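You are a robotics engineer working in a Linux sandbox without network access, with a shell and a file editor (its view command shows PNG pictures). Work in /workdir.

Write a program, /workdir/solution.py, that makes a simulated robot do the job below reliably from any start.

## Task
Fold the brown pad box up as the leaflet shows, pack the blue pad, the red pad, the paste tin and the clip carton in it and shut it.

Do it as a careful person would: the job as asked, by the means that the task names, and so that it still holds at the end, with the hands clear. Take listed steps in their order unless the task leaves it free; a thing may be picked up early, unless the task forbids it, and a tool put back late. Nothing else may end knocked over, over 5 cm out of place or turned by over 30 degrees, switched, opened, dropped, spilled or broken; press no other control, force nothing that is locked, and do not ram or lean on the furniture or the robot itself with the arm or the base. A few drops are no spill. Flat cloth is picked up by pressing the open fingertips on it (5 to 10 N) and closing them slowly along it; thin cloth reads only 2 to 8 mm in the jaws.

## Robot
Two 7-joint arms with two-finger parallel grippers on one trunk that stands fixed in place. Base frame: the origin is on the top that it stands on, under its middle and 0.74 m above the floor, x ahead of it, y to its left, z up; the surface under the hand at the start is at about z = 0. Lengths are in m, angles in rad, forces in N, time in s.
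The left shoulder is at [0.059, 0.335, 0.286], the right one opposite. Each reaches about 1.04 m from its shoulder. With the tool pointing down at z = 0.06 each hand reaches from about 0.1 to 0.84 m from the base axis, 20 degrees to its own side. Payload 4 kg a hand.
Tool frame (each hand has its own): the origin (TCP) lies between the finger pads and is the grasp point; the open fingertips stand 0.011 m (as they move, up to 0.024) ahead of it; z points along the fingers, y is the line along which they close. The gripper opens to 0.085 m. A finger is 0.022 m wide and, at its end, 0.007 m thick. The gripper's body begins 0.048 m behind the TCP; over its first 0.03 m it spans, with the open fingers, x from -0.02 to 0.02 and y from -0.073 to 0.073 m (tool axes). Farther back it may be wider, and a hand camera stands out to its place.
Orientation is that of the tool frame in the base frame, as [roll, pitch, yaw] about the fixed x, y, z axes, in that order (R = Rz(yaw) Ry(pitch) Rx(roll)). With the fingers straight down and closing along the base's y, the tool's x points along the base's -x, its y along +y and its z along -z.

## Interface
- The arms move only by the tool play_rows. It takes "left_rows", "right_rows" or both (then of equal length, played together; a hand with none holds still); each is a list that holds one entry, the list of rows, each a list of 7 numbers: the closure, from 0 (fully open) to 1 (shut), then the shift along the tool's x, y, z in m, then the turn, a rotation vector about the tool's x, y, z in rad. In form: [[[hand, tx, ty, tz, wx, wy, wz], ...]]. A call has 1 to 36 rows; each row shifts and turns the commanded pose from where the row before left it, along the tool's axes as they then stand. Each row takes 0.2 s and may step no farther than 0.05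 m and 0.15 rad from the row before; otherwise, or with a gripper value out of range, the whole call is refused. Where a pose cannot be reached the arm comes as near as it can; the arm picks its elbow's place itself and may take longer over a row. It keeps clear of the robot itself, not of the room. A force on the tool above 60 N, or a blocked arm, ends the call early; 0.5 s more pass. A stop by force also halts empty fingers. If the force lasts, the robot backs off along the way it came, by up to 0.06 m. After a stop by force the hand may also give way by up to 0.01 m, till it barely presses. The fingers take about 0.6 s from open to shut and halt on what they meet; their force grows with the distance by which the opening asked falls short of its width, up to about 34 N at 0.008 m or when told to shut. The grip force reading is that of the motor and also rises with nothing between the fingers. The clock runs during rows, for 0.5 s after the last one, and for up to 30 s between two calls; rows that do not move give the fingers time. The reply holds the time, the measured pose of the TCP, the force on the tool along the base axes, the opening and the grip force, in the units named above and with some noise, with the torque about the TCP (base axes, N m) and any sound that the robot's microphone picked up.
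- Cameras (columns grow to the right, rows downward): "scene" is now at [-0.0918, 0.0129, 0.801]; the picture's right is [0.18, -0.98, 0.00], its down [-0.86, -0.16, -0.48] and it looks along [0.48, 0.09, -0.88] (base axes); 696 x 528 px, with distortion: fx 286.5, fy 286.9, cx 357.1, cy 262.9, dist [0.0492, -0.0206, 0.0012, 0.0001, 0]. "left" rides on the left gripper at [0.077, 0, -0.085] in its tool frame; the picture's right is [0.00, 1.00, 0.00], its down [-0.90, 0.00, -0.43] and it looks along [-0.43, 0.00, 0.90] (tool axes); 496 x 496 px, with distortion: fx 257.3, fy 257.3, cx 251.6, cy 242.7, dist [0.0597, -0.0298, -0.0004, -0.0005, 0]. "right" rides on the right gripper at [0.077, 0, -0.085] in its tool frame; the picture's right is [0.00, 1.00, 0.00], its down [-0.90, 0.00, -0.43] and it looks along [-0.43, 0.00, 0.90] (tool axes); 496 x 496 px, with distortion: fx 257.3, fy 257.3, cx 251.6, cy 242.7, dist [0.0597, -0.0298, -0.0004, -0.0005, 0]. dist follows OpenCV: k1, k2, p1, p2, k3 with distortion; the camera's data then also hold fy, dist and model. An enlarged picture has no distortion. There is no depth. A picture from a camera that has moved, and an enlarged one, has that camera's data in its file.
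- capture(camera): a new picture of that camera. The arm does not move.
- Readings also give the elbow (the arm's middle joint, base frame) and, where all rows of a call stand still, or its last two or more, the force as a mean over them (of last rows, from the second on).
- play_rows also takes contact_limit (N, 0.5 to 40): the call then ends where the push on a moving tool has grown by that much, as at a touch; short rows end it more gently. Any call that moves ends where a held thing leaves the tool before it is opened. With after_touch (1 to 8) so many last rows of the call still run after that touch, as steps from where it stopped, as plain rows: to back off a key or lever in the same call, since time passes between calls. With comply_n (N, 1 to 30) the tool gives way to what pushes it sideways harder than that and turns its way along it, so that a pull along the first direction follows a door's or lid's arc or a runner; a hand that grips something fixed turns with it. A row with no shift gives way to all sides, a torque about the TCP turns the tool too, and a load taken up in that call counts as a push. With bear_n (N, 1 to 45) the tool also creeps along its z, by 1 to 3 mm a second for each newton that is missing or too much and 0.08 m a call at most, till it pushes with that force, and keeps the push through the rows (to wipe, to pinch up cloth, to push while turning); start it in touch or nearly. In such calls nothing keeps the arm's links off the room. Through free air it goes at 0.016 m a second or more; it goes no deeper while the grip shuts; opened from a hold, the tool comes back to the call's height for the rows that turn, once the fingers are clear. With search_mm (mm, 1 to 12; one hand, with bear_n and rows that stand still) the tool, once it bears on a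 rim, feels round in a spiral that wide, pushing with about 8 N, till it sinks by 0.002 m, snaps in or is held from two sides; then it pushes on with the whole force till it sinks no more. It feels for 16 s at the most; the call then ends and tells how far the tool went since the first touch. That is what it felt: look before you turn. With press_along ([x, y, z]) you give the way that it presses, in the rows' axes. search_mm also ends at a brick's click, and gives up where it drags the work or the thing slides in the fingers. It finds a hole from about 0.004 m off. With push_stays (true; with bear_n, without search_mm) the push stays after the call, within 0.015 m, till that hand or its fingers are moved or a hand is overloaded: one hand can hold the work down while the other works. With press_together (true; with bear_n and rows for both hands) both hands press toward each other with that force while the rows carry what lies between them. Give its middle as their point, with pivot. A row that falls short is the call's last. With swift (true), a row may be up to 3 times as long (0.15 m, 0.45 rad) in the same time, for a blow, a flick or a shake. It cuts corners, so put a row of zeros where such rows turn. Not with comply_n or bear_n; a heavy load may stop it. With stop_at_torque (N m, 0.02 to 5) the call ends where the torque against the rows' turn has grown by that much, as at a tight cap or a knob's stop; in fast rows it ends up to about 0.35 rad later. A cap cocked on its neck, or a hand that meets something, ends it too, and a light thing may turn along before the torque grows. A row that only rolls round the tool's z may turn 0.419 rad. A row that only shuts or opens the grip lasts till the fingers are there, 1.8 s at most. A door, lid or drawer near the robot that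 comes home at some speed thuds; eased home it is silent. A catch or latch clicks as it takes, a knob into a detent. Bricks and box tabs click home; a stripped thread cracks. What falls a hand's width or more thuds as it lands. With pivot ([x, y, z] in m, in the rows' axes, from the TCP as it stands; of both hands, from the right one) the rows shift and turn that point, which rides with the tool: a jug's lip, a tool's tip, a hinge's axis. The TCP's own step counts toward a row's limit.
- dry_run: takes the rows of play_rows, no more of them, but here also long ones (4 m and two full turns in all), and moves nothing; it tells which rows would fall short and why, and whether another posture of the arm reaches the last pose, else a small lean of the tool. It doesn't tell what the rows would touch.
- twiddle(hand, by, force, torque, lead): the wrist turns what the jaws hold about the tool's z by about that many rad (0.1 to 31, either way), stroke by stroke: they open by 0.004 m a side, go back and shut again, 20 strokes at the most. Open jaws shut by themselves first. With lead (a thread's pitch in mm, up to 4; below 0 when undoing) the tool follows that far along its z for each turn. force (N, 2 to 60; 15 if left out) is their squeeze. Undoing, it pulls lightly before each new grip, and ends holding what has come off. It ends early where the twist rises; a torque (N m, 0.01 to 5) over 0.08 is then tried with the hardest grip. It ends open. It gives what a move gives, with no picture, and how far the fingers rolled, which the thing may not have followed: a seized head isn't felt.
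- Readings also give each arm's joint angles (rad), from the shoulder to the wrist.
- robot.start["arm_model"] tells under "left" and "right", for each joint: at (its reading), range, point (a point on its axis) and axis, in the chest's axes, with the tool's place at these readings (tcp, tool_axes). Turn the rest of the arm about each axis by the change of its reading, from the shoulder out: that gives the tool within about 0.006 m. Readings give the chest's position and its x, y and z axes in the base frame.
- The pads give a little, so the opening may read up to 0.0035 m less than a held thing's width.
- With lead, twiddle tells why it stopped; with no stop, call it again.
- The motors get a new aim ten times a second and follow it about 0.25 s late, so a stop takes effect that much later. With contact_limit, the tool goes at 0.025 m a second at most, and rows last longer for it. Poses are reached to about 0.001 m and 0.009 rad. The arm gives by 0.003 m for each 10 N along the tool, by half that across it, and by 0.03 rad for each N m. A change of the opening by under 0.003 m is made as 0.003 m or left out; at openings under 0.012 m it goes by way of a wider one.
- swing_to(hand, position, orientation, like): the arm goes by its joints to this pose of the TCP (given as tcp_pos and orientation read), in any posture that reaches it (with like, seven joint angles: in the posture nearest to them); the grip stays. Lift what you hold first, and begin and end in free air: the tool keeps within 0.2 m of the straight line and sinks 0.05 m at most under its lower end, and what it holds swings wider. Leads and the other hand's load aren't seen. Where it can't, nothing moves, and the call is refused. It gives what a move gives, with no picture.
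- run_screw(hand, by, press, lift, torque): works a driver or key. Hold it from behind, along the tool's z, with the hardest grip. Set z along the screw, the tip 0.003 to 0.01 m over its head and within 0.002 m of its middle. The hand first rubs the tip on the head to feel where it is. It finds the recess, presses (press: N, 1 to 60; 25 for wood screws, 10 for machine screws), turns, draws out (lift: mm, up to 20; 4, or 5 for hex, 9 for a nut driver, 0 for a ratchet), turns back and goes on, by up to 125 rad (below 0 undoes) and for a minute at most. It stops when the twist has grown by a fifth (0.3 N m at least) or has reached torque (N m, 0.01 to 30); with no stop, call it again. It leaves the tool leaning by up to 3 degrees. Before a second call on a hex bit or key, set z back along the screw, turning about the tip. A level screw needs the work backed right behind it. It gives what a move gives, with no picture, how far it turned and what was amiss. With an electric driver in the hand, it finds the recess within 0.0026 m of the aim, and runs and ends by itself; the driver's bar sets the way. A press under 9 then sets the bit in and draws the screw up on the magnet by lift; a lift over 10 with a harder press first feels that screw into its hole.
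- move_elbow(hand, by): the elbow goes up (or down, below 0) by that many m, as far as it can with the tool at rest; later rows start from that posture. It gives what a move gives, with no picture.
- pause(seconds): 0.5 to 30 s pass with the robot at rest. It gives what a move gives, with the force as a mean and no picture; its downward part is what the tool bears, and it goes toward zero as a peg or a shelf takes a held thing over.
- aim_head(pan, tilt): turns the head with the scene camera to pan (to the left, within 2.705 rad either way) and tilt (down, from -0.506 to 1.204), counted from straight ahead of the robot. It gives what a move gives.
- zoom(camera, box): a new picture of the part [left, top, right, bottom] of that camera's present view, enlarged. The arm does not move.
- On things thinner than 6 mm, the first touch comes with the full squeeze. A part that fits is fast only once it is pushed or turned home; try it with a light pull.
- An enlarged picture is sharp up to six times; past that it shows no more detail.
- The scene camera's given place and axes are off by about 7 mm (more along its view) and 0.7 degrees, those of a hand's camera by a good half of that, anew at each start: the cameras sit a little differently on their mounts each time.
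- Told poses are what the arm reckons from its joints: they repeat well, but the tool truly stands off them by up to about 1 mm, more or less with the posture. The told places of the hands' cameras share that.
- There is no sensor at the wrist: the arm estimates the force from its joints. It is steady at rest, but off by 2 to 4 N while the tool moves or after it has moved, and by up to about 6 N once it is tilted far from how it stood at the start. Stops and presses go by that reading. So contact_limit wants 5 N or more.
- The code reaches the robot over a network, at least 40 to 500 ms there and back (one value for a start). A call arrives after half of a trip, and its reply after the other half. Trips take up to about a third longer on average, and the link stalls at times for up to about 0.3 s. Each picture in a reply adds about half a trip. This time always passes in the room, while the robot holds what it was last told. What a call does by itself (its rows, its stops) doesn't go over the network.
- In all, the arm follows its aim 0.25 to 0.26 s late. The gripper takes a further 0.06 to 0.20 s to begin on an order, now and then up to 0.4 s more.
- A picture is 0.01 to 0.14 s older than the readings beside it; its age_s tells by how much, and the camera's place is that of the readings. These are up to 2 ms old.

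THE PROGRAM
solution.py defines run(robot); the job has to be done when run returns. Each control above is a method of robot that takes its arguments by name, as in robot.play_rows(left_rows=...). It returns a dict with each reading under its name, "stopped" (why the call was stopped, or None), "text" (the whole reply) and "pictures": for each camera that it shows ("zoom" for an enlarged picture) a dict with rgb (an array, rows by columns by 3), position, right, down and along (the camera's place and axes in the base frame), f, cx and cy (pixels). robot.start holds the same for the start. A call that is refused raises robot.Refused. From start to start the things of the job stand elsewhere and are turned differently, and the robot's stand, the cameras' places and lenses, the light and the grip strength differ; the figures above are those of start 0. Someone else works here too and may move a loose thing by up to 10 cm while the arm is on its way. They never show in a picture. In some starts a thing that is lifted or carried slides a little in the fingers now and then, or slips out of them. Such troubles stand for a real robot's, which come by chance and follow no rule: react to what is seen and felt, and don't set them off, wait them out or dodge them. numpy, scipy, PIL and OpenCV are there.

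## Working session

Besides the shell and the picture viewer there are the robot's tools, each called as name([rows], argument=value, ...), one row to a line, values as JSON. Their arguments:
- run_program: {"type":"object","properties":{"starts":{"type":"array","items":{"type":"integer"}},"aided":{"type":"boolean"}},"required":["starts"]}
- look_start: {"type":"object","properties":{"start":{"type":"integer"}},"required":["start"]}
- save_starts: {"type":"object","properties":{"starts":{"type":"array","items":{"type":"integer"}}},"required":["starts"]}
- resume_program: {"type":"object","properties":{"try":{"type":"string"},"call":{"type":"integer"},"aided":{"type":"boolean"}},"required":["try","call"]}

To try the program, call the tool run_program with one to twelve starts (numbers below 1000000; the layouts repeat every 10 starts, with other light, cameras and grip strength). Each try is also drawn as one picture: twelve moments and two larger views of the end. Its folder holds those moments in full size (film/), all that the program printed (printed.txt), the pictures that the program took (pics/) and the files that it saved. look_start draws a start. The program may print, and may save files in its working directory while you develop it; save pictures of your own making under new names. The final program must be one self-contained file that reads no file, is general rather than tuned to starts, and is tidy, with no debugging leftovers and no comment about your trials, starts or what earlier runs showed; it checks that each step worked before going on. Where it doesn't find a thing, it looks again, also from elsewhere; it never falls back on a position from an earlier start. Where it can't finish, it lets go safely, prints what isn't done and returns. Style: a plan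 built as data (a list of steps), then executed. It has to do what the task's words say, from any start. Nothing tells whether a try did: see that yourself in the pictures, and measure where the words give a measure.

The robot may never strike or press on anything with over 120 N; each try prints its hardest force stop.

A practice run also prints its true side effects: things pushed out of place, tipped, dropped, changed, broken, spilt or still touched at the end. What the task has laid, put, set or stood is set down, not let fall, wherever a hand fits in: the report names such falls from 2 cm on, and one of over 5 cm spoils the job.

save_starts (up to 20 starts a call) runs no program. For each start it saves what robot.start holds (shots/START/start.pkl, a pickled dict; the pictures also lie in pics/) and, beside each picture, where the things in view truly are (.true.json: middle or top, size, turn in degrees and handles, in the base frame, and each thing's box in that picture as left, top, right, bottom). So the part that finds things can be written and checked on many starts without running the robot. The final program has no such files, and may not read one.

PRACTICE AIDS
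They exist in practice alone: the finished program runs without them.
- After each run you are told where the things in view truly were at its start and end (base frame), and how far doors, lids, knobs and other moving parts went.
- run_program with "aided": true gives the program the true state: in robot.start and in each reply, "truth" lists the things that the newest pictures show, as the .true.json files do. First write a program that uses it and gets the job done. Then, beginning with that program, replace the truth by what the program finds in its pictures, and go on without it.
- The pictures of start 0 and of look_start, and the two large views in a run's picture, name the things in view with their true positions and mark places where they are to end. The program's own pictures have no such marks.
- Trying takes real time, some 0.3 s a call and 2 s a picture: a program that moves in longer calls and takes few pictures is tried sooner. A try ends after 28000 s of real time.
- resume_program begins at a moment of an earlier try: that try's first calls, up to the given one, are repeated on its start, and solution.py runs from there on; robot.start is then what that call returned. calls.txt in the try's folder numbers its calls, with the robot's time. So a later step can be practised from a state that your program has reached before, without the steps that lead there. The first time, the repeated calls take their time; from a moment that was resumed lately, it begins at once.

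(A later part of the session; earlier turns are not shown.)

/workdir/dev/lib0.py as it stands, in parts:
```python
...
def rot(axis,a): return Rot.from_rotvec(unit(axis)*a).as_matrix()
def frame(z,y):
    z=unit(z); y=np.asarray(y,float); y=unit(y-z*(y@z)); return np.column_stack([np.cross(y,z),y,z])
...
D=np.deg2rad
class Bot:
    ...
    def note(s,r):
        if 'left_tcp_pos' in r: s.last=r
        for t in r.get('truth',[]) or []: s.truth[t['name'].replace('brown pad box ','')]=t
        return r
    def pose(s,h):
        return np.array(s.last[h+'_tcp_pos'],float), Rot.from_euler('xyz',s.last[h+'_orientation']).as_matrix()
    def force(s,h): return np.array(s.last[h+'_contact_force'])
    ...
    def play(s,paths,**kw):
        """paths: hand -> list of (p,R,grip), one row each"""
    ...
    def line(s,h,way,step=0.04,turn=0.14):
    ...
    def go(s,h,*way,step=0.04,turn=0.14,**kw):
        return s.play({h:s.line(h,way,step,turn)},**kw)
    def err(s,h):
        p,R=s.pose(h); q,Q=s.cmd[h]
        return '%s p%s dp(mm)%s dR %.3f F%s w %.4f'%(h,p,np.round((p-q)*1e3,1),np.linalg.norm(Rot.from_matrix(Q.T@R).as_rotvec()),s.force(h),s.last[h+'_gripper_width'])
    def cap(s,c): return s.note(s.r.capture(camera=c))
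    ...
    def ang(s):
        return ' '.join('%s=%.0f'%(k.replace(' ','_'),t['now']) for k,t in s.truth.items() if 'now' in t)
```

View /workdir/dev/m.png

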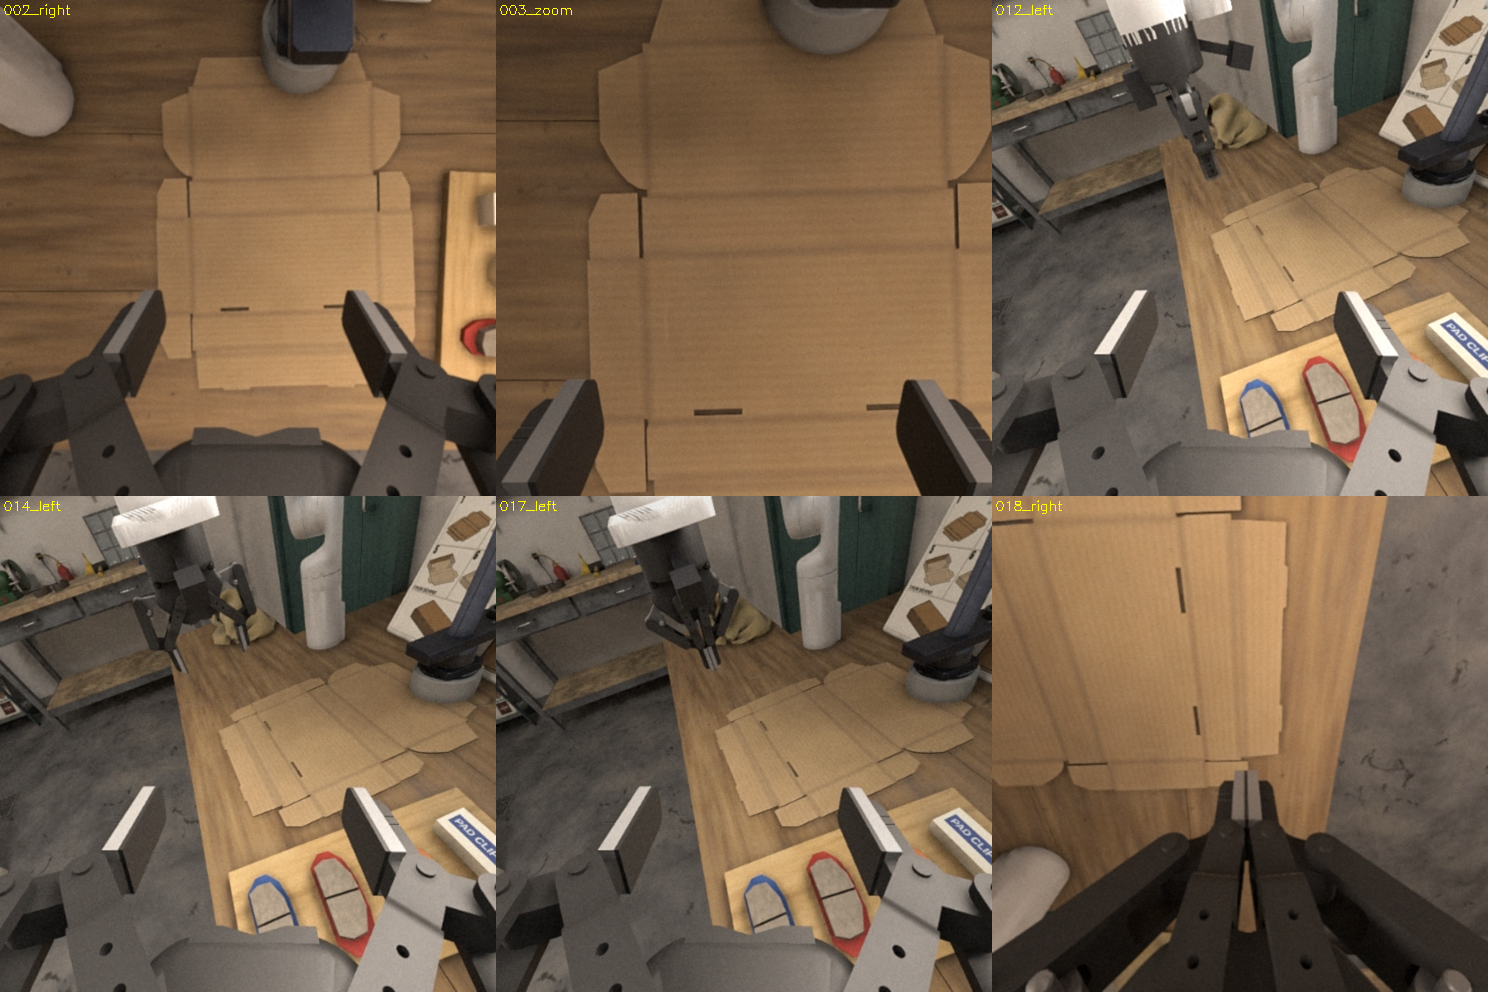

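```bash
cd /workdir; cat > dev/vis.py <<'EOF'
import json, cv2, numpy as np
def load(path):
    d=json.load(open(path.replace('.png','.json'))); d={k:(np.array(v) if isinstance(v,list) else v) for k,v in d.items()}
    d['rgb']=cv2.imread(path)[:,:,::-1].copy(); return d
def project(pic,P):
    P=np.asarray(P,float)-pic['position']; z=P@pic['along']; x=(P@pic['right'])/z; y=(P@pic['down'])/z
    if pic.get('dist') is not None:
        k1,k2,p1,p2,k3=pic['dist']; r=x*x+y*y; s=1+k1*r+k2*r*r+k3*r**3
        x,y=x*s+2*p1*x*y+p2*(r+2*x*x), y*s+p1*(r+2*y*y)+2*p2*x*y
    return np.stack([pic['f']*x+pic['cx'],pic.get('fy',pic['f'])*y+pic['cy']],-1)
def ray(pic,uv):
    K=np.array([[pic['f'],0,pic['cx']],[0,pic.get('fy',pic['f']),pic['cy']],[0,0,1]])
    n=cv2.undistortPoints(np.array(uv,float).reshape(-1,1,2),K,pic.get('dist')).reshape(-1,2)
    d=n[:,:1]*pic['right']+n[:,1:]*pic['down']+pic['along']; return d/np.linalg.norm(d,axis=1,keepdims=True)
def ortho(pic,o,ex,ey,xr,yr,res):
    xs=np.arange(xr[0],xr[1],res); ys=np.arange(yr[0],yr[1],res); X,Y=np.meshgrid(xs,ys)
    P=np.asarray(o)+X[...,None]*ex+Y[...,None]*ey; uv=project(pic,P).astype(np.float32)
    return cv2.remap(pic['rgb'],uv[...,0],uv[...,1],cv2.INTER_CUBIC)
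EOF
cat > dev/t.py <<'EOF'
from vis import *
a=np.deg2rad(1.8); f=np.array([np.cos(a),np.sin(a),0]); l=np.array([-np.sin(a),np.cos(a),0]); o=np.array([0.2637,-0.018,0.003])
res=0.0003
M=None
for n in ['002_right','003_zoom','008_zoom','006_zoom','005_zoom','004_zoom']:
    p=load(f'../runs/005_start4/pics/{n}.png'); im=ortho(p,o,l,f,(-0.18,0.18),(-0.28,0.18),res)
    if M is None: M=im
    else:
        m=cv2.erode((im.sum(2)>0).astype(np.uint8),np.ones((9,9)))>0; M[m]=im[m]
M=np.clip(M*1.3,0,255).astype(np.uint8)
for x in np.arange(-0.18,0.18,0.01):
    c=int(round((x+0.18)/res)); M[::4,c]=(0,0,255)
    if round(x*100)%2==0: cv2.putText(M,'%d'%round(x*1000),(c+2,12),0,0.4,(255,255,0),1)
for y in np.arange(-0.28,0.18,0.01):
    c=int(round((y+0.28)/res)); M[c,::4]=(0,0,255)
    cv2.putText(M,'%d'%round(y*1000),(2,c-2),0,0.4,(255,255,0),1)
cv2.imwrite('m.png',M[:,:,::-1])
EOF
cd dev; python3 t.py
```

```text
(no output)
```

View /workdir/dev/m.png

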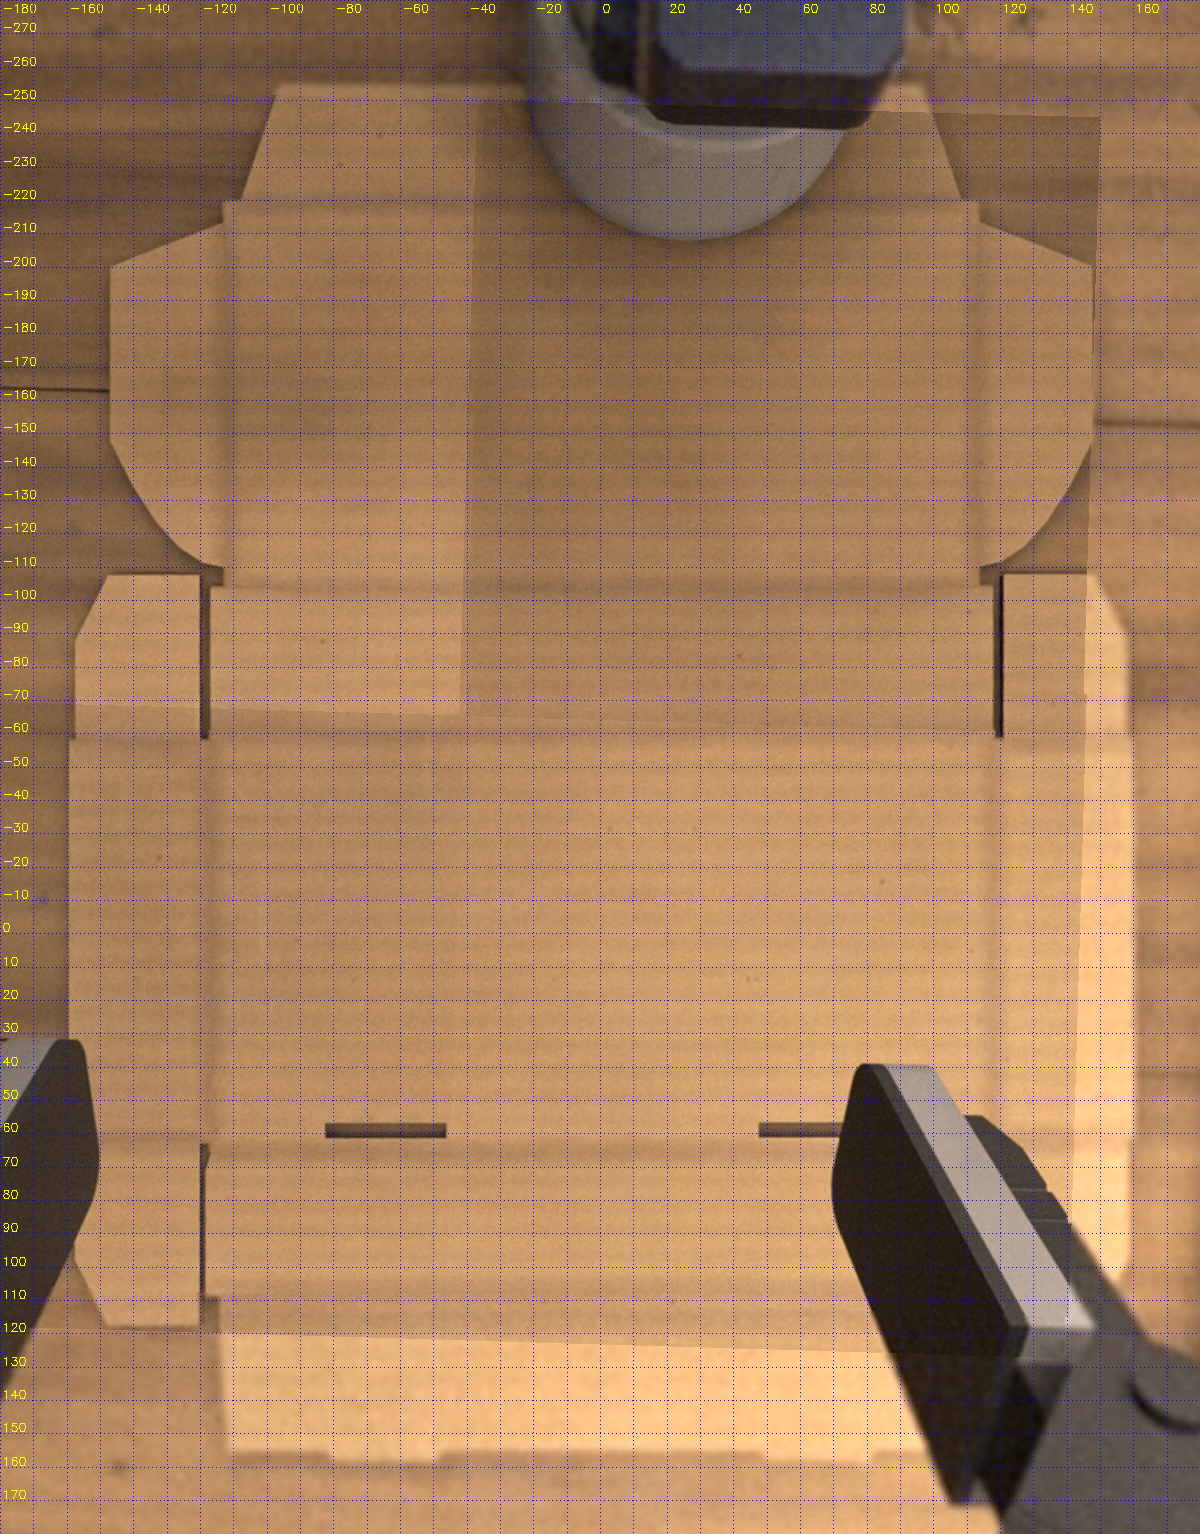

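```bash
cd /workdir; cat >> dev/lib0.py <<'EOF'
class Box:
    """box frame: x = front (v), y = left (u), z up"""
    def __init__(s,b): s.b=b; s.update()
    def update(s):
        T=s.b.truth; t=T['brown pad box']; c=np.array(t['centre']); a=D(t['yaw']-90)
        s.o=np.array([c[0],c[1],0.]); s.R=rot([0,0,1],a)
    def set(s,x,y,deg): s.o=np.array([x,y,0.]); s.R=rot([0,0,1],D(deg))
    def P(s,v,u,z): return s.o+s.R@np.array([v,u,z])
    def V(s,v,u,z): return s.R@np.array([v,u,z],float)
    def inv(s,p): return s.R.T@(np.asarray(p)-s.o)
EOF
cat > dev/e2.py <<'EOF'
import time
def run(robot):
    b=Bot(robot); B=Box(b); B.set(0.2637,-0.018,1.8)
    TIP=0.024
    Rd=frame([0,0,-1],B.V(0,1,0))
    def tip(p,R): return np.asarray(p)-R[:,2]*TIP
    # finger length
    r=b.go('right',([0.3,-0.26,0.08],Rd,0),([0.3,-0.26,0.03],))
    print('truth in move', len(r.get('truth',[])), r['pictures'].keys())
    for g in (0,0.25,0.5,0.75,1):
        b.go('right',([0.3,-0.26,0.03],Rd,g),(None,),(None,))
        r=b.go('right',([0.3,-0.26,0.0],Rd),step=0.002,contact_limit=5); print(g,b.err('right'))
        r=b.note(robot.pause(seconds=0.5)); print(g,b.err('right'))
        b.go('right',([0.3,-0.26,0.03],Rd,g))
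    # hold
    RL=rot(B.V(1,0,0),D(-20))@Rd
    b.go('left',(tip(B.P(0,0.05,0.1),RL),RL,1),(tip(B.P(0,0.05,0.012),RL),))
    r=b.go('left',(None,),(None,),(None,),(None,),(None,),(None,),bear_n=12,push_stays=True); print(r['text'][:600]); print(b.err('left'))
    b.cap('scene')
    RR=Rd
    b.go('right',(tip(B.P(0,-0.175,0.03),RR),RR,1),(tip(B.P(0,-0.175,0.001),RR),)); print(b.err('right'))
    r=b.go('right',(tip(B.P(0,-0.160,0.001),RR),),step=0.001,contact_limit=5); print(b.err('right'), B.inv(b.pose('right')[0]), b.ang())
    u0=B.inv(b.pose('right')[0])[1]
    for a in range(3,31,3):
        b.go('right',(tip(B.P(0,u0+0.042*(1-np.cos(D(a)))+0.0003,0.001+0.042*np.sin(D(a))),RR),)); print(a,b.err('right'),b.truth['left side']['now'], b.truth['brown pad box']['centre'])
    b.cap('right'); print(b.ang())
    for a in (45,60,75,90):
        b.go('right',(tip(B.P(0,-0.119-0.0085-0.03*np.cos(D(a)),0.03*np.sin(D(a))),RR),),step=0.005); print(a,b.err('right'),b.truth['left side']['now'])
    b.go('right',(tip(B.P(0,-0.175,0.025),RR),),step=0.01); print('released',b.truth['left side']['now'])
    for i in range(3):
        b.note(robot.pause(seconds=3)); print('wait',b.truth['left side']['now'])
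    for du in (0.008,0.016,0.024,0.032):
        b.go('right',(tip(B.P(0,-0.119-0.0085+du,0.022),RR),),step=0.01); print(du,b.err('right'),b.truth['left side']['now'])
        b.go('right',(tip(B.P(0,-0.175,0.022),RR),),step=0.01); print('released',b.truth['left side']['now'])
    b.note(robot.pause(seconds=20)); print('wait',b.truth['left side']['now'])
    b.cap('right'); print(b.ang())
EOF
cat dev/lib0.py dev/e2.py > solution.py
```

```text
(no output)
```

run_program(starts=[4], aided=true)

```text
start 4: the program ran to its end; ended at 121 s after 55 calls; force stops 0; side effects: pad box is still touched; picture: runs/006_start4/film.png
truly, at the start (base frame, m): brown pad box middle [0.264, -0.018, 0.002], turned 92.0 degrees; blue pad middle [0.43, 0.238, 0.021], turned 89.0 degrees; brown pad box inside top [0.262, -0.018, 0.003], turned 92.0 degrees; red pad middle [0.353, 0.242, 0.021], turned 84.0 degrees; paste tin middle [0.274, 0.246, 0.023], turned 95.0 degrees; clip carton middle [0.199, 0.249, 0.023], turned 91.0 degrees; brown pad box inner wall middle [0.399, -0.014, 0.002], turned to -0.0 degrees (shut 90.0, open 0.0); brown pad box wall top middle [0.374, -0.015, 0.002], turned to -0.0 degrees (shut 90.0, open 0.0); brown pad box front wall middle [0.35, -0.015, 0.002], turned to -0.0 degrees (shut 90.0, open 0.0); brown pad box left front ear middle [0.356, -0.156, 0.002], turned to -0.0 degrees (shut 90.0, open 0.0); brown pad box right front ear middle [0.347, 0.125, 0.002], turned to -0.0 degrees (shut 90.0, open 0.0); brown pad box left side middle [0.268, -0.159, 0.002], turned to 0.0 degrees (shut 90.0, open 0.0); brown pad box right side middle [0.259, 0.122, 0.002], turned to 0.0 degrees (shut 90.0, open 0.0); pad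 kit board middle [0.314, 0.244, 0.006], turned 87.0 degrees; brown pad box back wall middle [0.178, -0.021, 0.002], turned to -0.0 degrees (shut 90.0, open 0.0); brown pad box left back ear middle [0.183, -0.161, 0.002], turned to 0.0 degrees (shut 90.0, open 0.0)
truly, at the end (base frame, m): brown pad box middle [0.264, -0.02, 0.002], turned 92.0 degrees; blue pad middle [0.43, 0.238, 0.021], turned 89.0 degrees; brown pad box inside top [0.263, -0.02, 0.003], turned 92.0 degrees; red pad middle [0.353, 0.242, 0.021], turned 84.0 degrees; paste tin middle [0.274, 0.246, 0.023], turned 95.0 degrees; clip carton middle [0.199, 0.249, 0.023], turned 91.0 degrees; brown pad box left side middle [0.269, -0.16, 0.002], turned to 0.0 degrees (shut 90.0, open 0.0); brown pad box right side middle [0.26, 0.121, 0.002], turned to 0.0 degrees (shut 90.0, open 0.0); brown pad box left back ear middle [0.184, -0.163, 0.002], turned to 0.1 degrees (shut 90.0, open 0.0); brown pad box left front ear middle [0.356, -0.157, 0.002], turned to 0.0 degrees (shut 90.0, open 0.0); brown pad box front wall middle [0.35, -0.017, 0.002], turned to 0.0 degrees (shut 90.0, open 0.0); brown pad box back wall middle [0.178, -0.022, 0.002], turned to 0.0 degrees (shut 90.0, open 0.0); brown pad box right back ear middle [0.175, 0.118, 0.002], turned to 0.0 degrees (shut 90.0, open 0.0); brown pad box right front ear middle [0.348, 0.124, 0.002], turned to -0.0 degrees (shut 90.0, open 0.0); brown pad box wall top middle [0.375, -0.016, 0.002], turned to -0.0 degrees (shut 90.0, open 0.0); brown pad box inner wall middle [0.399, -0.015, 0.002], turned to -0.0 degrees (shut 90.0, open 0.0)
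truly, parts that move: brown pad box inner wall turns from 90 (shut) to 0 (open) degrees: -0 at the start, -0 to -0 on the way, -0 at the end; brown pad box wall top turns from 90 (shut) to 0 (open) degrees: -0 at the start, -0 to -0 on the way, -0 at the end; brown pad box front wall turns from 90 (shut) to 0 (open) degrees: -0 at the start, -0 to -0 on the way, 0 at the end; brown pad box left front ear turns from 90 (shut) to 0 (open) degrees: -0 at the start, -0 to -0 on the way, 0 at the end; brown pad box right front ear turns from 90 (shut) to 0 (open) degrees: -0 at the start, -0 to -0 on the way, -0 at the end; brown pad box left side turns from 90 (shut) to 0 (open) degrees: 0 at the start, 0 to 0 on the way, 0 at the end; brown pad box right side turns from 90 (shut) to 0 (open) degrees: 0 at the start, 0 to 0 on the way, 0 at the end; brown pad box back wall turns from 90 (shut) to 0 (open) degrees: -0 at the start, -0 to -0 on the way, 0 at the end
lap=0 right_back_ear=0
3 right p[ 0.2689 -0.1853  0.0266] dp(mm)[-0.  -0.4 -0.6] dR 0.000 F[-0.7  1.8  3.6] w 0.0000 -0.0 [0.264, -0.019, 0.002]
6 right p[ 0.2685 -0.1854  0.0275] dp(mm)[-0.4 -0.6 -1.9] dR 0.002 F[-0.5  1.5  0.5] w 0.0000 0.0 [0.264, -0.019, 0.002]
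9 right p[ 0.2682 -0.185   0.0302] dp(mm)[-0.7 -0.5 -1.4] dR 0.002 F[-0.9  1.2 -0.5] w 0.0000 0.0 [0.264, -0.019, 0.002]
12 right p[ 0.2691 -0.1846  0.0318] dp(mm)[ 0.2 -0.5 -1.9] dR 0.002 F[-0.1  1.6 -0.6] w 0.0000 0.0 [0.264, -0.019, 0.002]
15 right p[ 0.2686 -0.1837  0.0339] dp(mm)[-0.3 -0.1 -2. ] dR 0.002 F[-1.2  1.5 -0.3] w 0.0000 0.0 [0.264, -0.019, 0.002]
18 right p[ 0.2689 -0.1833  0.0365] dp(mm)[ 0.  -0.4 -1.5] dR 0.002 F[-1.1  1.3 -0.2] w 0.0000 0.0 [0.264, -0.019, 0.002]
21 right p[ 0.2688 -0.1823  0.0387] dp(mm)[-0.1 -0.1 -1.4] dR 0.002 F[-1.1  1.4  0.2] w 0.0000 0.0 [0.264, -0.019, 0.002]
24 right p[ 0.268  -0.1817  0.0404] dp(mm)[-0.8 -0.3 -1.7] dR 0.002 F[-0.8  1.  -0.2] w 0.0000 0.0 [0.264, -0.019, 0.002]
27 right p[ 0.2682 -0.1803  0.0423] dp(mm)[-0.6  0.1 -1.8] dR 0.002 F[-1.2  1.6  0.6] w 0.0000 0.0 [0.264, -0.019, 0.002]
30 right p[ 0.2678 -0.1793  0.0445] dp(mm)[-1.   0.1 -1.5] dR 0.002 F[-1.6  0.7  0.8] w 0.0000 0.0 [0.264, -0.019, 0.002]
inner_wall=-0 wall_top=-0 front_wall=0 left_front_ear=0 right_front_ear=0 left_side=0 right_side=0 back_wall=0 left_back_ear=0 left_lid_wing=0 lid=-0 lid_flap=0 right_back_ear=0
45 right p[ 0.268  -0.1666  0.0437] dp(mm)[-0.4  0.  -1.5] dR 0.002 F[-1.6  1.2  1.3] w 0.0000 0.0
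60 right p[ 0.2681 -0.1604  0.0484] dp(mm)[-0.1  0.  -1.6] dR 0.002 F[-1.6  2.7  0.3] w 0.0000 0.0
75 right p[ 0.2673 -0.1531  0.0511] dp(mm)[-0.6  0.1 -1.9] dR 0.002 F[-1.4  2.   0.6] w 0.0000 0.0
90 right p[ 0.2673 -0.1455  0.0521] dp(mm)[-0.4 -0.1 -1.9] dR 0.002 F[-2.1  2.4  0.2] w 0.0000 0.0
released 0.0
wait 0.0
wait 0.0
wait 0.0
0.008 right p[ 0.267  -0.1374  0.0445] dp(mm)[-0.5  0.  -1.5] dR 0.004 F[-0.4  2.1 -0.5] w 0.0000 0.0
released 0.0
0.016 right p[ 0.2666 -0.1294  0.0446] dp(mm)[-0.6  0.  -1.4] dR 0.002 F[-0.7  2.5  0.9] w 0.0000 0.0
released 0.0
0.024 right p[ 0.2664 -0.1221  0.0446] dp(mm)[-0.6 -0.7 -1.4] dR 0.004 F[-1.5  1.8  0.2] w 0.0000 0.0
released 0.0
0.032 right p[ 0.2658 -0.1136  0.0443] dp(mm)[-0.9 -0.1 -1.7] dR 0.002 F[0.3 1.4 0. ] w 0.0000 0.0
released 0.0
wait 0.0
inner_wall=-0 wall_top=-0 front_wall=0 left_front_ear=0 right_front_ear=-0 left_side=0 right_side=0 back_wall=0 left_back_ear=0 left_lid_wing=0 lid=-0 lid_flap=0 right_back_ear=0
```

```bash
cd /workdir; cat $(ls -d runs/* | tail -1)/printed.txt | cut -c1-220
```

```text
truth in move 16 dict_keys([])
STOP stopped in row 12 (right hand): the force on the tool changed by as much as was asked; the commanded pose now lies on the row's line, as far along as the tool got
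0 right p[ 0.3005 -0.2603  0.011 ] dp(mm)[0. 0. 0.] dR 0.000 F[-2.   1.7  1.1] w 0.0851
0 right p[ 0.3007 -0.2603  0.011 ] dp(mm)[0.2 0.  0. ] dR 0.000 F[-1.9  1.8  0.9] w 0.0851
STOP stopped in row 8 (right hand): the force on the tool changed by as much as was asked; the commanded pose now lies on the row's line, as far along as the tool got
0.25 right p[ 0.2996 -0.26    0.018 ] dp(mm)[0. 0. 0.] dR 0.000 F[-0.5  0.9  1.2] w 0.0643
0.25 right p[ 0.2997 -0.26    0.018 ] dp(mm)[0.1 0.  0. ] dR 0.000 F[-0.7  0.5  0.9] w 0.0643
STOP stopped in row 6 (right hand): the force on the tool changed by as much as was asked; the commanded pose now lies on the row's line, as far along as the tool got
0.5 right p[ 0.3006 -0.2601  0.0225] dp(mm)[0. 0. 0.] dR 0.000 F[-0.8  0.9  0. ] w 0.0419
0.5 right p[ 0.3008 -0.2601  0.0225] dp(mm)[0.2 0.  0. ] dR 0.003 F[-0.7  1.  -0.1] w 0.0419
STOP stopped in row 5 (right hand): the force on the tool changed by as much as was asked; the commanded pose now lies on the row's line, as far along as the tool got
0.75 right p[ 0.2991 -0.2603  0.0242] dp(mm)[0. 0. 0.] dR 0.000 F[0.2 2.7 0.7] w 0.0211
0.75 right p[ 0.2991 -0.2604  0.0242] dp(mm)[ 0.  -0.1  0. ] dR 0.000 F[0.1 2.7 0.4] w 0.0211
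STOP stopped in row 5 (right hand): the force on the tool changed by as much as was asked; the commanded pose now lies on the row's line, as far along as the tool got
1 right p[ 0.3011 -0.2596  0.024 ] dp(mm)[0. 0. 0.] dR 0.000 F[0.  2.6 0.1] w 0.0000
1 right p[ 0.301  -0.2597  0.024 ] dp(mm)[-0.1 -0.1  0. ] dR 0.000 F[0.  2.6 0. ] w 0.0000
t: 43.5
left_tcp_pos: [0.2625, 0.0371, 0.0256]
left_orientation: [-2.793, 0.002, -3.107]
left_contact_force: [-0.1, 2.4, 12.8]
left_mean force: [-0.15, 1.23, 8.17]
left_still pressing with: 12
left_moment: [0.06, 0.05, 0.12]
left_gripper_width: 0.0
left_grip_force: 32.7
left_joint angles: [0.941, 0.621, 0.253, 2.438, -1.95, 0.421, -1.998]
left_elbow: [0.209, 0.134, 0.6269]
right_tcp_pos: [0.2992, -0.2607, 0.0298]
right_orientation: [-3.138, -0.002, -3.114]
right_contact_force: [-0.3, 1.9, 0.6]
right_mean force: [-0.31, 1.92, 0.61]
right_moment: [-0.11, -0.04, 0.03]
right_gripper_width: 0.0
rig
left p[0.2625 0.0371 0.0256] dp(mm)[ 0.6 -3.1 -9. ] dR 0.004 F[-0.1  2.4 12.8] w 0.0000
right p[ 0.2683 -0.1929  0.0255] dp(mm)[-0.9  0.   0.5] dR 0.004 F[-0.7  1.9  0.6] w 0.0000
STOP stopped in row 10 (right hand): the force on the tool changed by as much as was asked; the commanded pose now lies on the row's line, as far along as the tool got
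right p[ 0.2689 -0.1853  0.0267] dp(mm)[0. 0. 0.] dR 0.000 F[-1.   2.3  2.6] w 0.0000 [-0.0001 -0.1674  0.0267] inner_wall=-0 wall_top=-0 front_wall=0 left_front_ear=0 right_front_ear=0 left_side=-0 right_side=0 back_wal
3 right p[ 0.2689 -0.1853  0.0266] dp(mm)[-0.  -0.4 -0.6] dR 0.000 F[-0.7  1.8  3.6] w 0.0000 -0.0 [0.264, -0.019, 0.002]
6 right p[ 0.2685 -0.1854  0.0275] dp(mm)[-0.4 -0.6 -1.9] dR 0.002 F[-0.5  1.5  0.5] w 0.0000 0.0 [0.264, -0.019, 0.002]
9 right p[ 0.2682 -0.185   0.0302] dp(mm)[-0.7 -0.5 -1.4] dR 0.002 F[-0.9  1.2 -0.5] w 0.0000 0.0 [0.264, -0.019, 0.002]
12 right p[ 0.2691 -0.1846  0.0318] dp(mm)[ 0.2 -0.5 -1.9] dR 0.002 F[-0.1  1.6 -0.6] w 0.0000 0.0 [0.264, -0.019, 0.002]
15 right p[ 0.2686 -0.1837  0.0339] dp(mm)[-0.3 -0.1 -2. ] dR 0.002 F[-1.2  1.5 -0.3] w 0.0000 0.0 [0.264, -0.019, 0.002]
18 right p[ 0.2689 -0.1833  0.0365] dp(mm)[ 0.  -0.4 -1.5] dR 0.002 F[-1.1  1.3 -0.2] w 0.0000 0.0 [0.264, -0.019, 0.002]
21 right p[ 0.2688 -0.1823  0.0387] dp(mm)[-0.1 -0.1 -1.4] dR 0.002 F[-1.1  1.4  0.2] w 0.0000 0.0 [0.264, -0.019, 0.002]
24 right p[ 0.268  -0.1817  0.0404] dp(mm)[-0.8 -0.3 -1.7] dR 0.002 F[-0.8  1.  -0.2] w 0.0000 0.0 [0.264, -0.019, 0.002]
27 right p[ 0.2682 -0.1803  0.0423] dp(mm)[-0.6  0.1 -1.8] dR 0.002 F[-1.2  1.6  0.6] w 0.0000 0.0 [0.264, -0.019, 0.002]
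30 right p[ 0.2678 -0.1793  0.0445] dp(mm)[-1.   0.1 -1.5] dR 0.002 F[-1.6  0.7  0.8] w 0.0000 0.0 [0.264, -0.019, 0.002]
inner_wall=-0 wall_top=-0 front_wall=0 left_front_ear=0 right_front_ear=0 left_side=0 right_side=0 back_wall=0 left_back_ear=0 left_lid_wing=0 lid=-0 lid_flap=0 right_back_ear=0
45 right p[ 0.268  -0.1666  0.0437] dp(mm)[-0.4  0.  -1.5] dR 0.002 F[-1.6  1.2  1.3] w 0.0000 0.0
60 right p[ 0.2681 -0.1604  0.0484] dp(mm)[-0.1  0.  -1.6] dR 0.002 F[-1.6  2.7  0.3] w 0.0000 0.0
75 right p[ 0.2673 -0.1531  0.0511] dp(mm)[-0.6  0.1 -1.9] dR 0.002 F[-1.4  2.   0.6] w 0.0000 0.0
90 right p[ 0.2673 -0.1455  0.0521] dp(mm)[-0.4 -0.1 -1.9] dR 0.002 F[-2.1  2.4  0.2] w 0.0000 0.0
released 0.0
wait 0.0
wait 0.0
wait 0.0
0.008 right p[ 0.267  -0.1374  0.0445] dp(mm)[-0.5  0.  -1.5] dR 0.004 F[-0.4  2.1 -0.5] w 0.0000 0.0
released 0.0
0.016 right p[ 0.2666 -0.1294  0.0446] dp(mm)[-0.6  0.  -1.4] dR 0.002 F[-0.7  2.5  0.9] w 0.0000 0.0
released 0.0
0.024 right p[ 0.2664 -0.1221  0.0446] dp(mm)[-0.6 -0.7 -1.4] dR 0.004 F[-1.5  1.8  0.2] w 0.0000 0.0
released 0.0
0.032 right p[ 0.2658 -0.1136  0.0443] dp(mm)[-0.9 -0.1 -1.7] dR 0.002 F[0.3 1.4 0. ] w 0.0000 0.0
released 0.0
wait 0.0
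inner_wall=-0 wall_top=-0 front_wall=0 left_front_ear=0 right_front_ear=-0 left_side=0 right_side=0 back_wall=0 left_back_ear=0 left_lid_wing=0 lid=-0 lid_flap=0 right_back_ear=0
```

```bash
cd /workdir; cat > dev/e2.py <<'EOF'
def run(robot):
    b=Bot(robot); B=Box(b); B.set(0.2637,-0.018,1.8)
    TIP=0.024
    Rd=frame([0,0,-1],B.V(0,1,0))
    def tip(p,R): return np.asarray(p)-R[:,2]*TIP
    def st(s):
        p,R=b.pose('right'); print(s,'tip',np.round(B.inv(p+R[:,2]*TIP)*1e3,1),'F',B.R.T@b.force('right'),'FL',b.force('left'),'ang',b.truth['left side']['now'],b.truth['brown pad box']['centre'],b.truth['brown pad box']['tilt'])
    RL=rot(B.V(1,0,0),D(-20))@Rd; RR=Rd
    b.play({'left':b.line('left',[(tip(B.P(0,0.05,0.1),RL),RL,1),(tip(B.P(0,0.05,0.01),RL),),(tip(B.P(0,0.05,0.002),RL),)]),
            'right':b.line('right',[(tip(B.P(0,-0.175,0.2),RR),RR,1),(tip(B.P(0,-0.175,0.01),RR),),(tip(B.P(0,-0.175,-0.0005),RR),)])})
    st('down'); b.cap('scene')
    b.go('right',(tip(B.P(0,-0.1655,-0.0005),RR),),step=0.003); st('edge')
    for a in (4,8,12,16,24,32):
        b.go('right',(tip(B.P(0,-0.1655+0.042*(1-np.cos(D(a))),0.042*np.sin(D(a))-0.001),RR),)); st(a)
    b.cap('right')
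    if b.truth['left side']['now']<5: return
    for a in (45,60,75,90):
        b.go('right',(tip(B.P(0,-0.119-0.0085-0.04*np.cos(D(a)),0.02),RR),),step=0.005); st(a)
    b.go('right',(tip(B.P(0,-0.175,0.02),RR),),step=0.02); st('released')
    b.note(robot.pause(seconds=3)); st('wait')
    for du in (0.006,0.012,0.02,0.03):
        b.go('right',(tip(B.P(0,-0.119-0.0085+du,0.025),RR),),step=0.015); st(du)
        b.go('right',(tip(B.P(0,-0.165,0.025),RR),),step=0.02); st('released')
    b.note(robot.pause(seconds=10)); st('wait')
    b.cap('right'); print(b.ang())
EOF
cat dev/lib0.py dev/e2.py > solution.py
```

```text
(no output)
```

run_program(starts=[4], aided=true)

```text
start 4: the program ran to its end; ended at 15 s after 10 calls; force stops 0; side effects: pad box is still touched; picture: runs/007_start4/film.png
truly, at the start (base frame, m): brown pad box middle [0.264, -0.018, 0.002], turned 92.0 degrees; blue pad middle [0.43, 0.238, 0.021], turned 89.0 degrees; brown pad box inside top [0.262, -0.018, 0.003], turned 92.0 degrees; red pad middle [0.353, 0.242, 0.021], turned 84.0 degrees; paste tin middle [0.274, 0.246, 0.023], turned 95.0 degrees; clip carton middle [0.199, 0.249, 0.023], turned 91.0 degrees; brown pad box inner wall middle [0.399, -0.014, 0.002], turned to -0.0 degrees (shut 90.0, open 0.0); brown pad box wall top middle [0.374, -0.015, 0.002], turned to -0.0 degrees (shut 90.0, open 0.0); brown pad box front wall middle [0.35, -0.015, 0.002], turned to -0.0 degrees (shut 90.0, open 0.0); brown pad box left front ear middle [0.356, -0.156, 0.002], turned to -0.0 degrees (shut 90.0, open 0.0); brown pad box right front ear middle [0.347, 0.125, 0.002], turned to -0.0 degrees (shut 90.0, open 0.0); brown pad box left side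 middle [0.268, -0.159, 0.002], turned to 0.0 degrees (shut 90.0, open 0.0); brown pad box right side middle [0.259, 0.122, 0.002], turned to 0.0 degrees (shut 90.0, open 0.0); pad kit board middle [0.314, 0.244, 0.006], turned 87.0 degrees; brown pad box back wall middle [0.178, -0.021, 0.002], turned to -0.0 degrees (shut 90.0, open 0.0); brown pad box left back ear middle [0.183, -0.161, 0.002], turned to 0.0 degrees (shut 90.0, open 0.0)
truly, at the end (base frame, m): brown pad box middle [0.264, -0.017, 0.002], turned 92.0 degrees; blue pad middle [0.43, 0.238, 0.021], turned 89.0 degrees; brown pad box inside top [0.262, -0.017, 0.003], turned 92.0 degrees; red pad middle [0.353, 0.242, 0.021], turned 84.0 degrees; paste tin middle [0.274, 0.246, 0.023], turned 95.0 degrees; clip carton middle [0.199, 0.249, 0.023], turned 91.0 degrees; brown pad box left side middle [0.268, -0.158, 0.002], turned to 0.3 degrees (shut 90.0, open 0.0); brown pad box right side middle [0.26, 0.123, 0.002], turned to 0.0 degrees (shut 90.0, open 0.0); brown pad box left back ear middle [0.183, -0.16, 0.002], turned to 0.0 degrees (shut 90.0, open 0.0); brown pad box left front ear middle [0.356, -0.155, 0.002], turned to 0.0 degrees (shut 90.0, open 0.0); brown pad box front wall middle [0.35, -0.015, 0.002], turned to 0.0 degrees (shut 90.0, open 0.0); brown pad box back wall middle [0.178, -0.02, 0.002], turned to 0.0 degrees (shut 90.0, open 0.0); brown pad box right back ear middle [0.175, 0.12, 0.002], turned to 0.0 degrees (shut 90.0, open 0.0); brown pad box right front ear middle [0.347, 0.126, 0.002], turned to 0.0 degrees (shut 90.0, open 0.0); brown pad box wall top middle [0.375, -0.014, 0.002], turned to -0.0 degrees (shut 90.0, open 0.0); brown pad box inner wall middle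 [0.399, -0.013, 0.002], turned to -0.0 degrees (shut 90.0, open 0.0)
truly, parts that move: brown pad box inner wall turns from 90 (shut) to 0 (open) degrees: -0 at the start, -0 to -0 on the way, -0 at the end; brown pad box wall top turns from 90 (shut) to 0 (open) degrees: -0 at the start, -0 to -0 on the way, -0 at the end; brown pad box front wall turns from 90 (shut) to 0 (open) degrees: -0 at the start, -0 to -0 on the way, 0 at the end; brown pad box left front ear turns from 90 (shut) to 0 (open) degrees: -0 at the start, -0 to -0 on the way, 0 at the end; brown pad box right front ear turns from 90 (shut) to 0 (open) degrees: -0 at the start, -0 to -0 on the way, 0 at the end; brown pad box left side turns from 90 (shut) to 0 (open) degrees: 0 at the start, 0 to 5.1 on the way, 0.3 at the end; brown pad box right side turns from 90 (shut) to 0 (open) degrees: 0 at the start, 0 to 0 on the way, 0 at the end; brown pad box back wall turns from 90 (shut) to 0 (open) degrees: -0 at the start, -0 to -0 on the way, 0 at the end
down tip [   0.2 -175.8    0.1] F [-1.6269  2.3523  2.1   ] FL [-2.  -0.9  5.5] ang 0.0 [0.264, -0.018, 0.002] 0
edge tip [   0.5 -167.5    0. ] F [-0.7907 -2.8766  3.4   ] FL [-1.5 -0.7  6.1] ang -0.0 [0.264, -0.018, 0.002] 0
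4 tip [   0.2 -167.     1.7] F [-1.415  -0.4558 -1.4   ] FL [-1.6 -0.1  5.9] ang 2.2 [0.264, -0.018, 0.002] 0
8 tip [   0.2 -166.8    3.8] F [-1.5866  0.4501 -2.1   ] FL [-1.4 -0.1  5.8] ang 5.1 [0.264, -0.018, 0.002] 0
12 tip [   0.2 -164.4    7.6] F [-0.9116  2.83   -0.7   ] FL [-1.5  0.   5.9] ang 0.3 [0.264, -0.017, 0.002] 0
16 tip [   0.6 -164.5   10. ] F [-0.3244  2.4114 -0.7   ] FL [-1.5 -0.1  5.8] ang 0.3 [0.264, -0.017, 0.002] 0
24 tip [   0.6 -162.2   15.8] F [ 0.3313  0.9901 -0.6   ] FL [-1.5  0.   5.9] ang 0.3 [0.264, -0.017, 0.002] 0
32 tip [   0.6 -159.6   20.9] F [ 0.4281  0.887  -0.2   ] FL [-1.4 -0.2  5.9] ang 0.3 [0.264, -0.017, 0.002] 0
```

```bash
cd /workdir; cat $(ls -d runs/* | tail -1)/printed.txt | cut -c1-220 | head -12
```

```text
down tip [   0.2 -175.8    0.1] F [-1.6269  2.3523  2.1   ] FL [-2.  -0.9  5.5] ang 0.0 [0.264, -0.018, 0.002] 0
edge tip [   0.5 -167.5    0. ] F [-0.7907 -2.8766  3.4   ] FL [-1.5 -0.7  6.1] ang -0.0 [0.264, -0.018, 0.002] 0
4 tip [   0.2 -167.     1.7] F [-1.415  -0.4558 -1.4   ] FL [-1.6 -0.1  5.9] ang 2.2 [0.264, -0.018, 0.002] 0
8 tip [   0.2 -166.8    3.8] F [-1.5866  0.4501 -2.1   ] FL [-1.4 -0.1  5.8] ang 5.1 [0.264, -0.018, 0.002] 0
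12 tip [   0.2 -164.4    7.6] F [-0.9116  2.83   -0.7   ] FL [-1.5  0.   5.9] ang 0.3 [0.264, -0.017, 0.002] 0
16 tip [   0.6 -164.5   10. ] F [-0.3244  2.4114 -0.7   ] FL [-1.5 -0.1  5.8] ang 0.3 [0.264, -0.017, 0.002] 0
24 tip [   0.6 -162.2   15.8] F [ 0.3313  0.9901 -0.6   ] FL [-1.5  0.   5.9] ang 0.3 [0.264, -0.017, 0.002] 0
32 tip [   0.6 -159.6   20.9] F [ 0.4281  0.887  -0.2   ] FL [-1.4 -0.2  5.9] ang 0.3 [0.264, -0.017, 0.002] 0
```

```bash
cd /workdir; cat > dev/e2.py <<'EOF'
def run(robot):
    b=Bot(robot); B=Box(b); B.set(0.2637,-0.018,1.8)
    TIP=0.024
    Rd=frame([0,0,-1],B.V(0,1,0))
    def tip(p,R): return np.asarray(p)-R[:,2]*TIP
    def st(s):
        o=''
        for h in ('left','right'):
            p,R=b.pose(h); o+=' %s F%s'%(np.round(B.inv(p+R[:,2]*TIP)*1e3,1),np.round(B.R.T@b.force(h),1))
        print(s,o,'ang',b.truth['right side']['now'],b.truth['left side']['now'],b.truth['brown pad box']['centre'],b.truth['brown pad box']['tilt'])
    def both(*way,step=0.04):
        b.play({h:b.line(h,[(tip(B.P(0,s*u,z),Rd),Rd,1) for u,z in way],step) for h,s in (('left',1),('right',-1))})
    both((0.175,0.2)); both((0.175,0.01),(0.175,-0.0005))
    st('down'); b.cap('scene')
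    both((0.165,-0.0005),step=0.005); st('edge')
    for a in (6,12,20,30):
        both((0.165-0.042*(1-np.cos(D(a)))-0.001*a/10,0.042*np.sin(D(a))*0.8-0.001)); st(a)
    if b.truth['left side']['now']<5: return
    both((0.145,0.02),step=0.01); st('mid')
    both((0.175,0.02),step=0.02); st('released')
    for du in (0,0.008,0.016,0.024,0.034):
        both((0.119+0.008-du,0.025),step=0.015); st(du)
        both((0.165,0.025),step=0.03); st('released')
    b.note(robot.pause(seconds=10)); st('wait')
    b.cap('right'); print(b.ang())
EOF
cat dev/lib0.py dev/e2.py > solution.py
```

```text
(no output)
```

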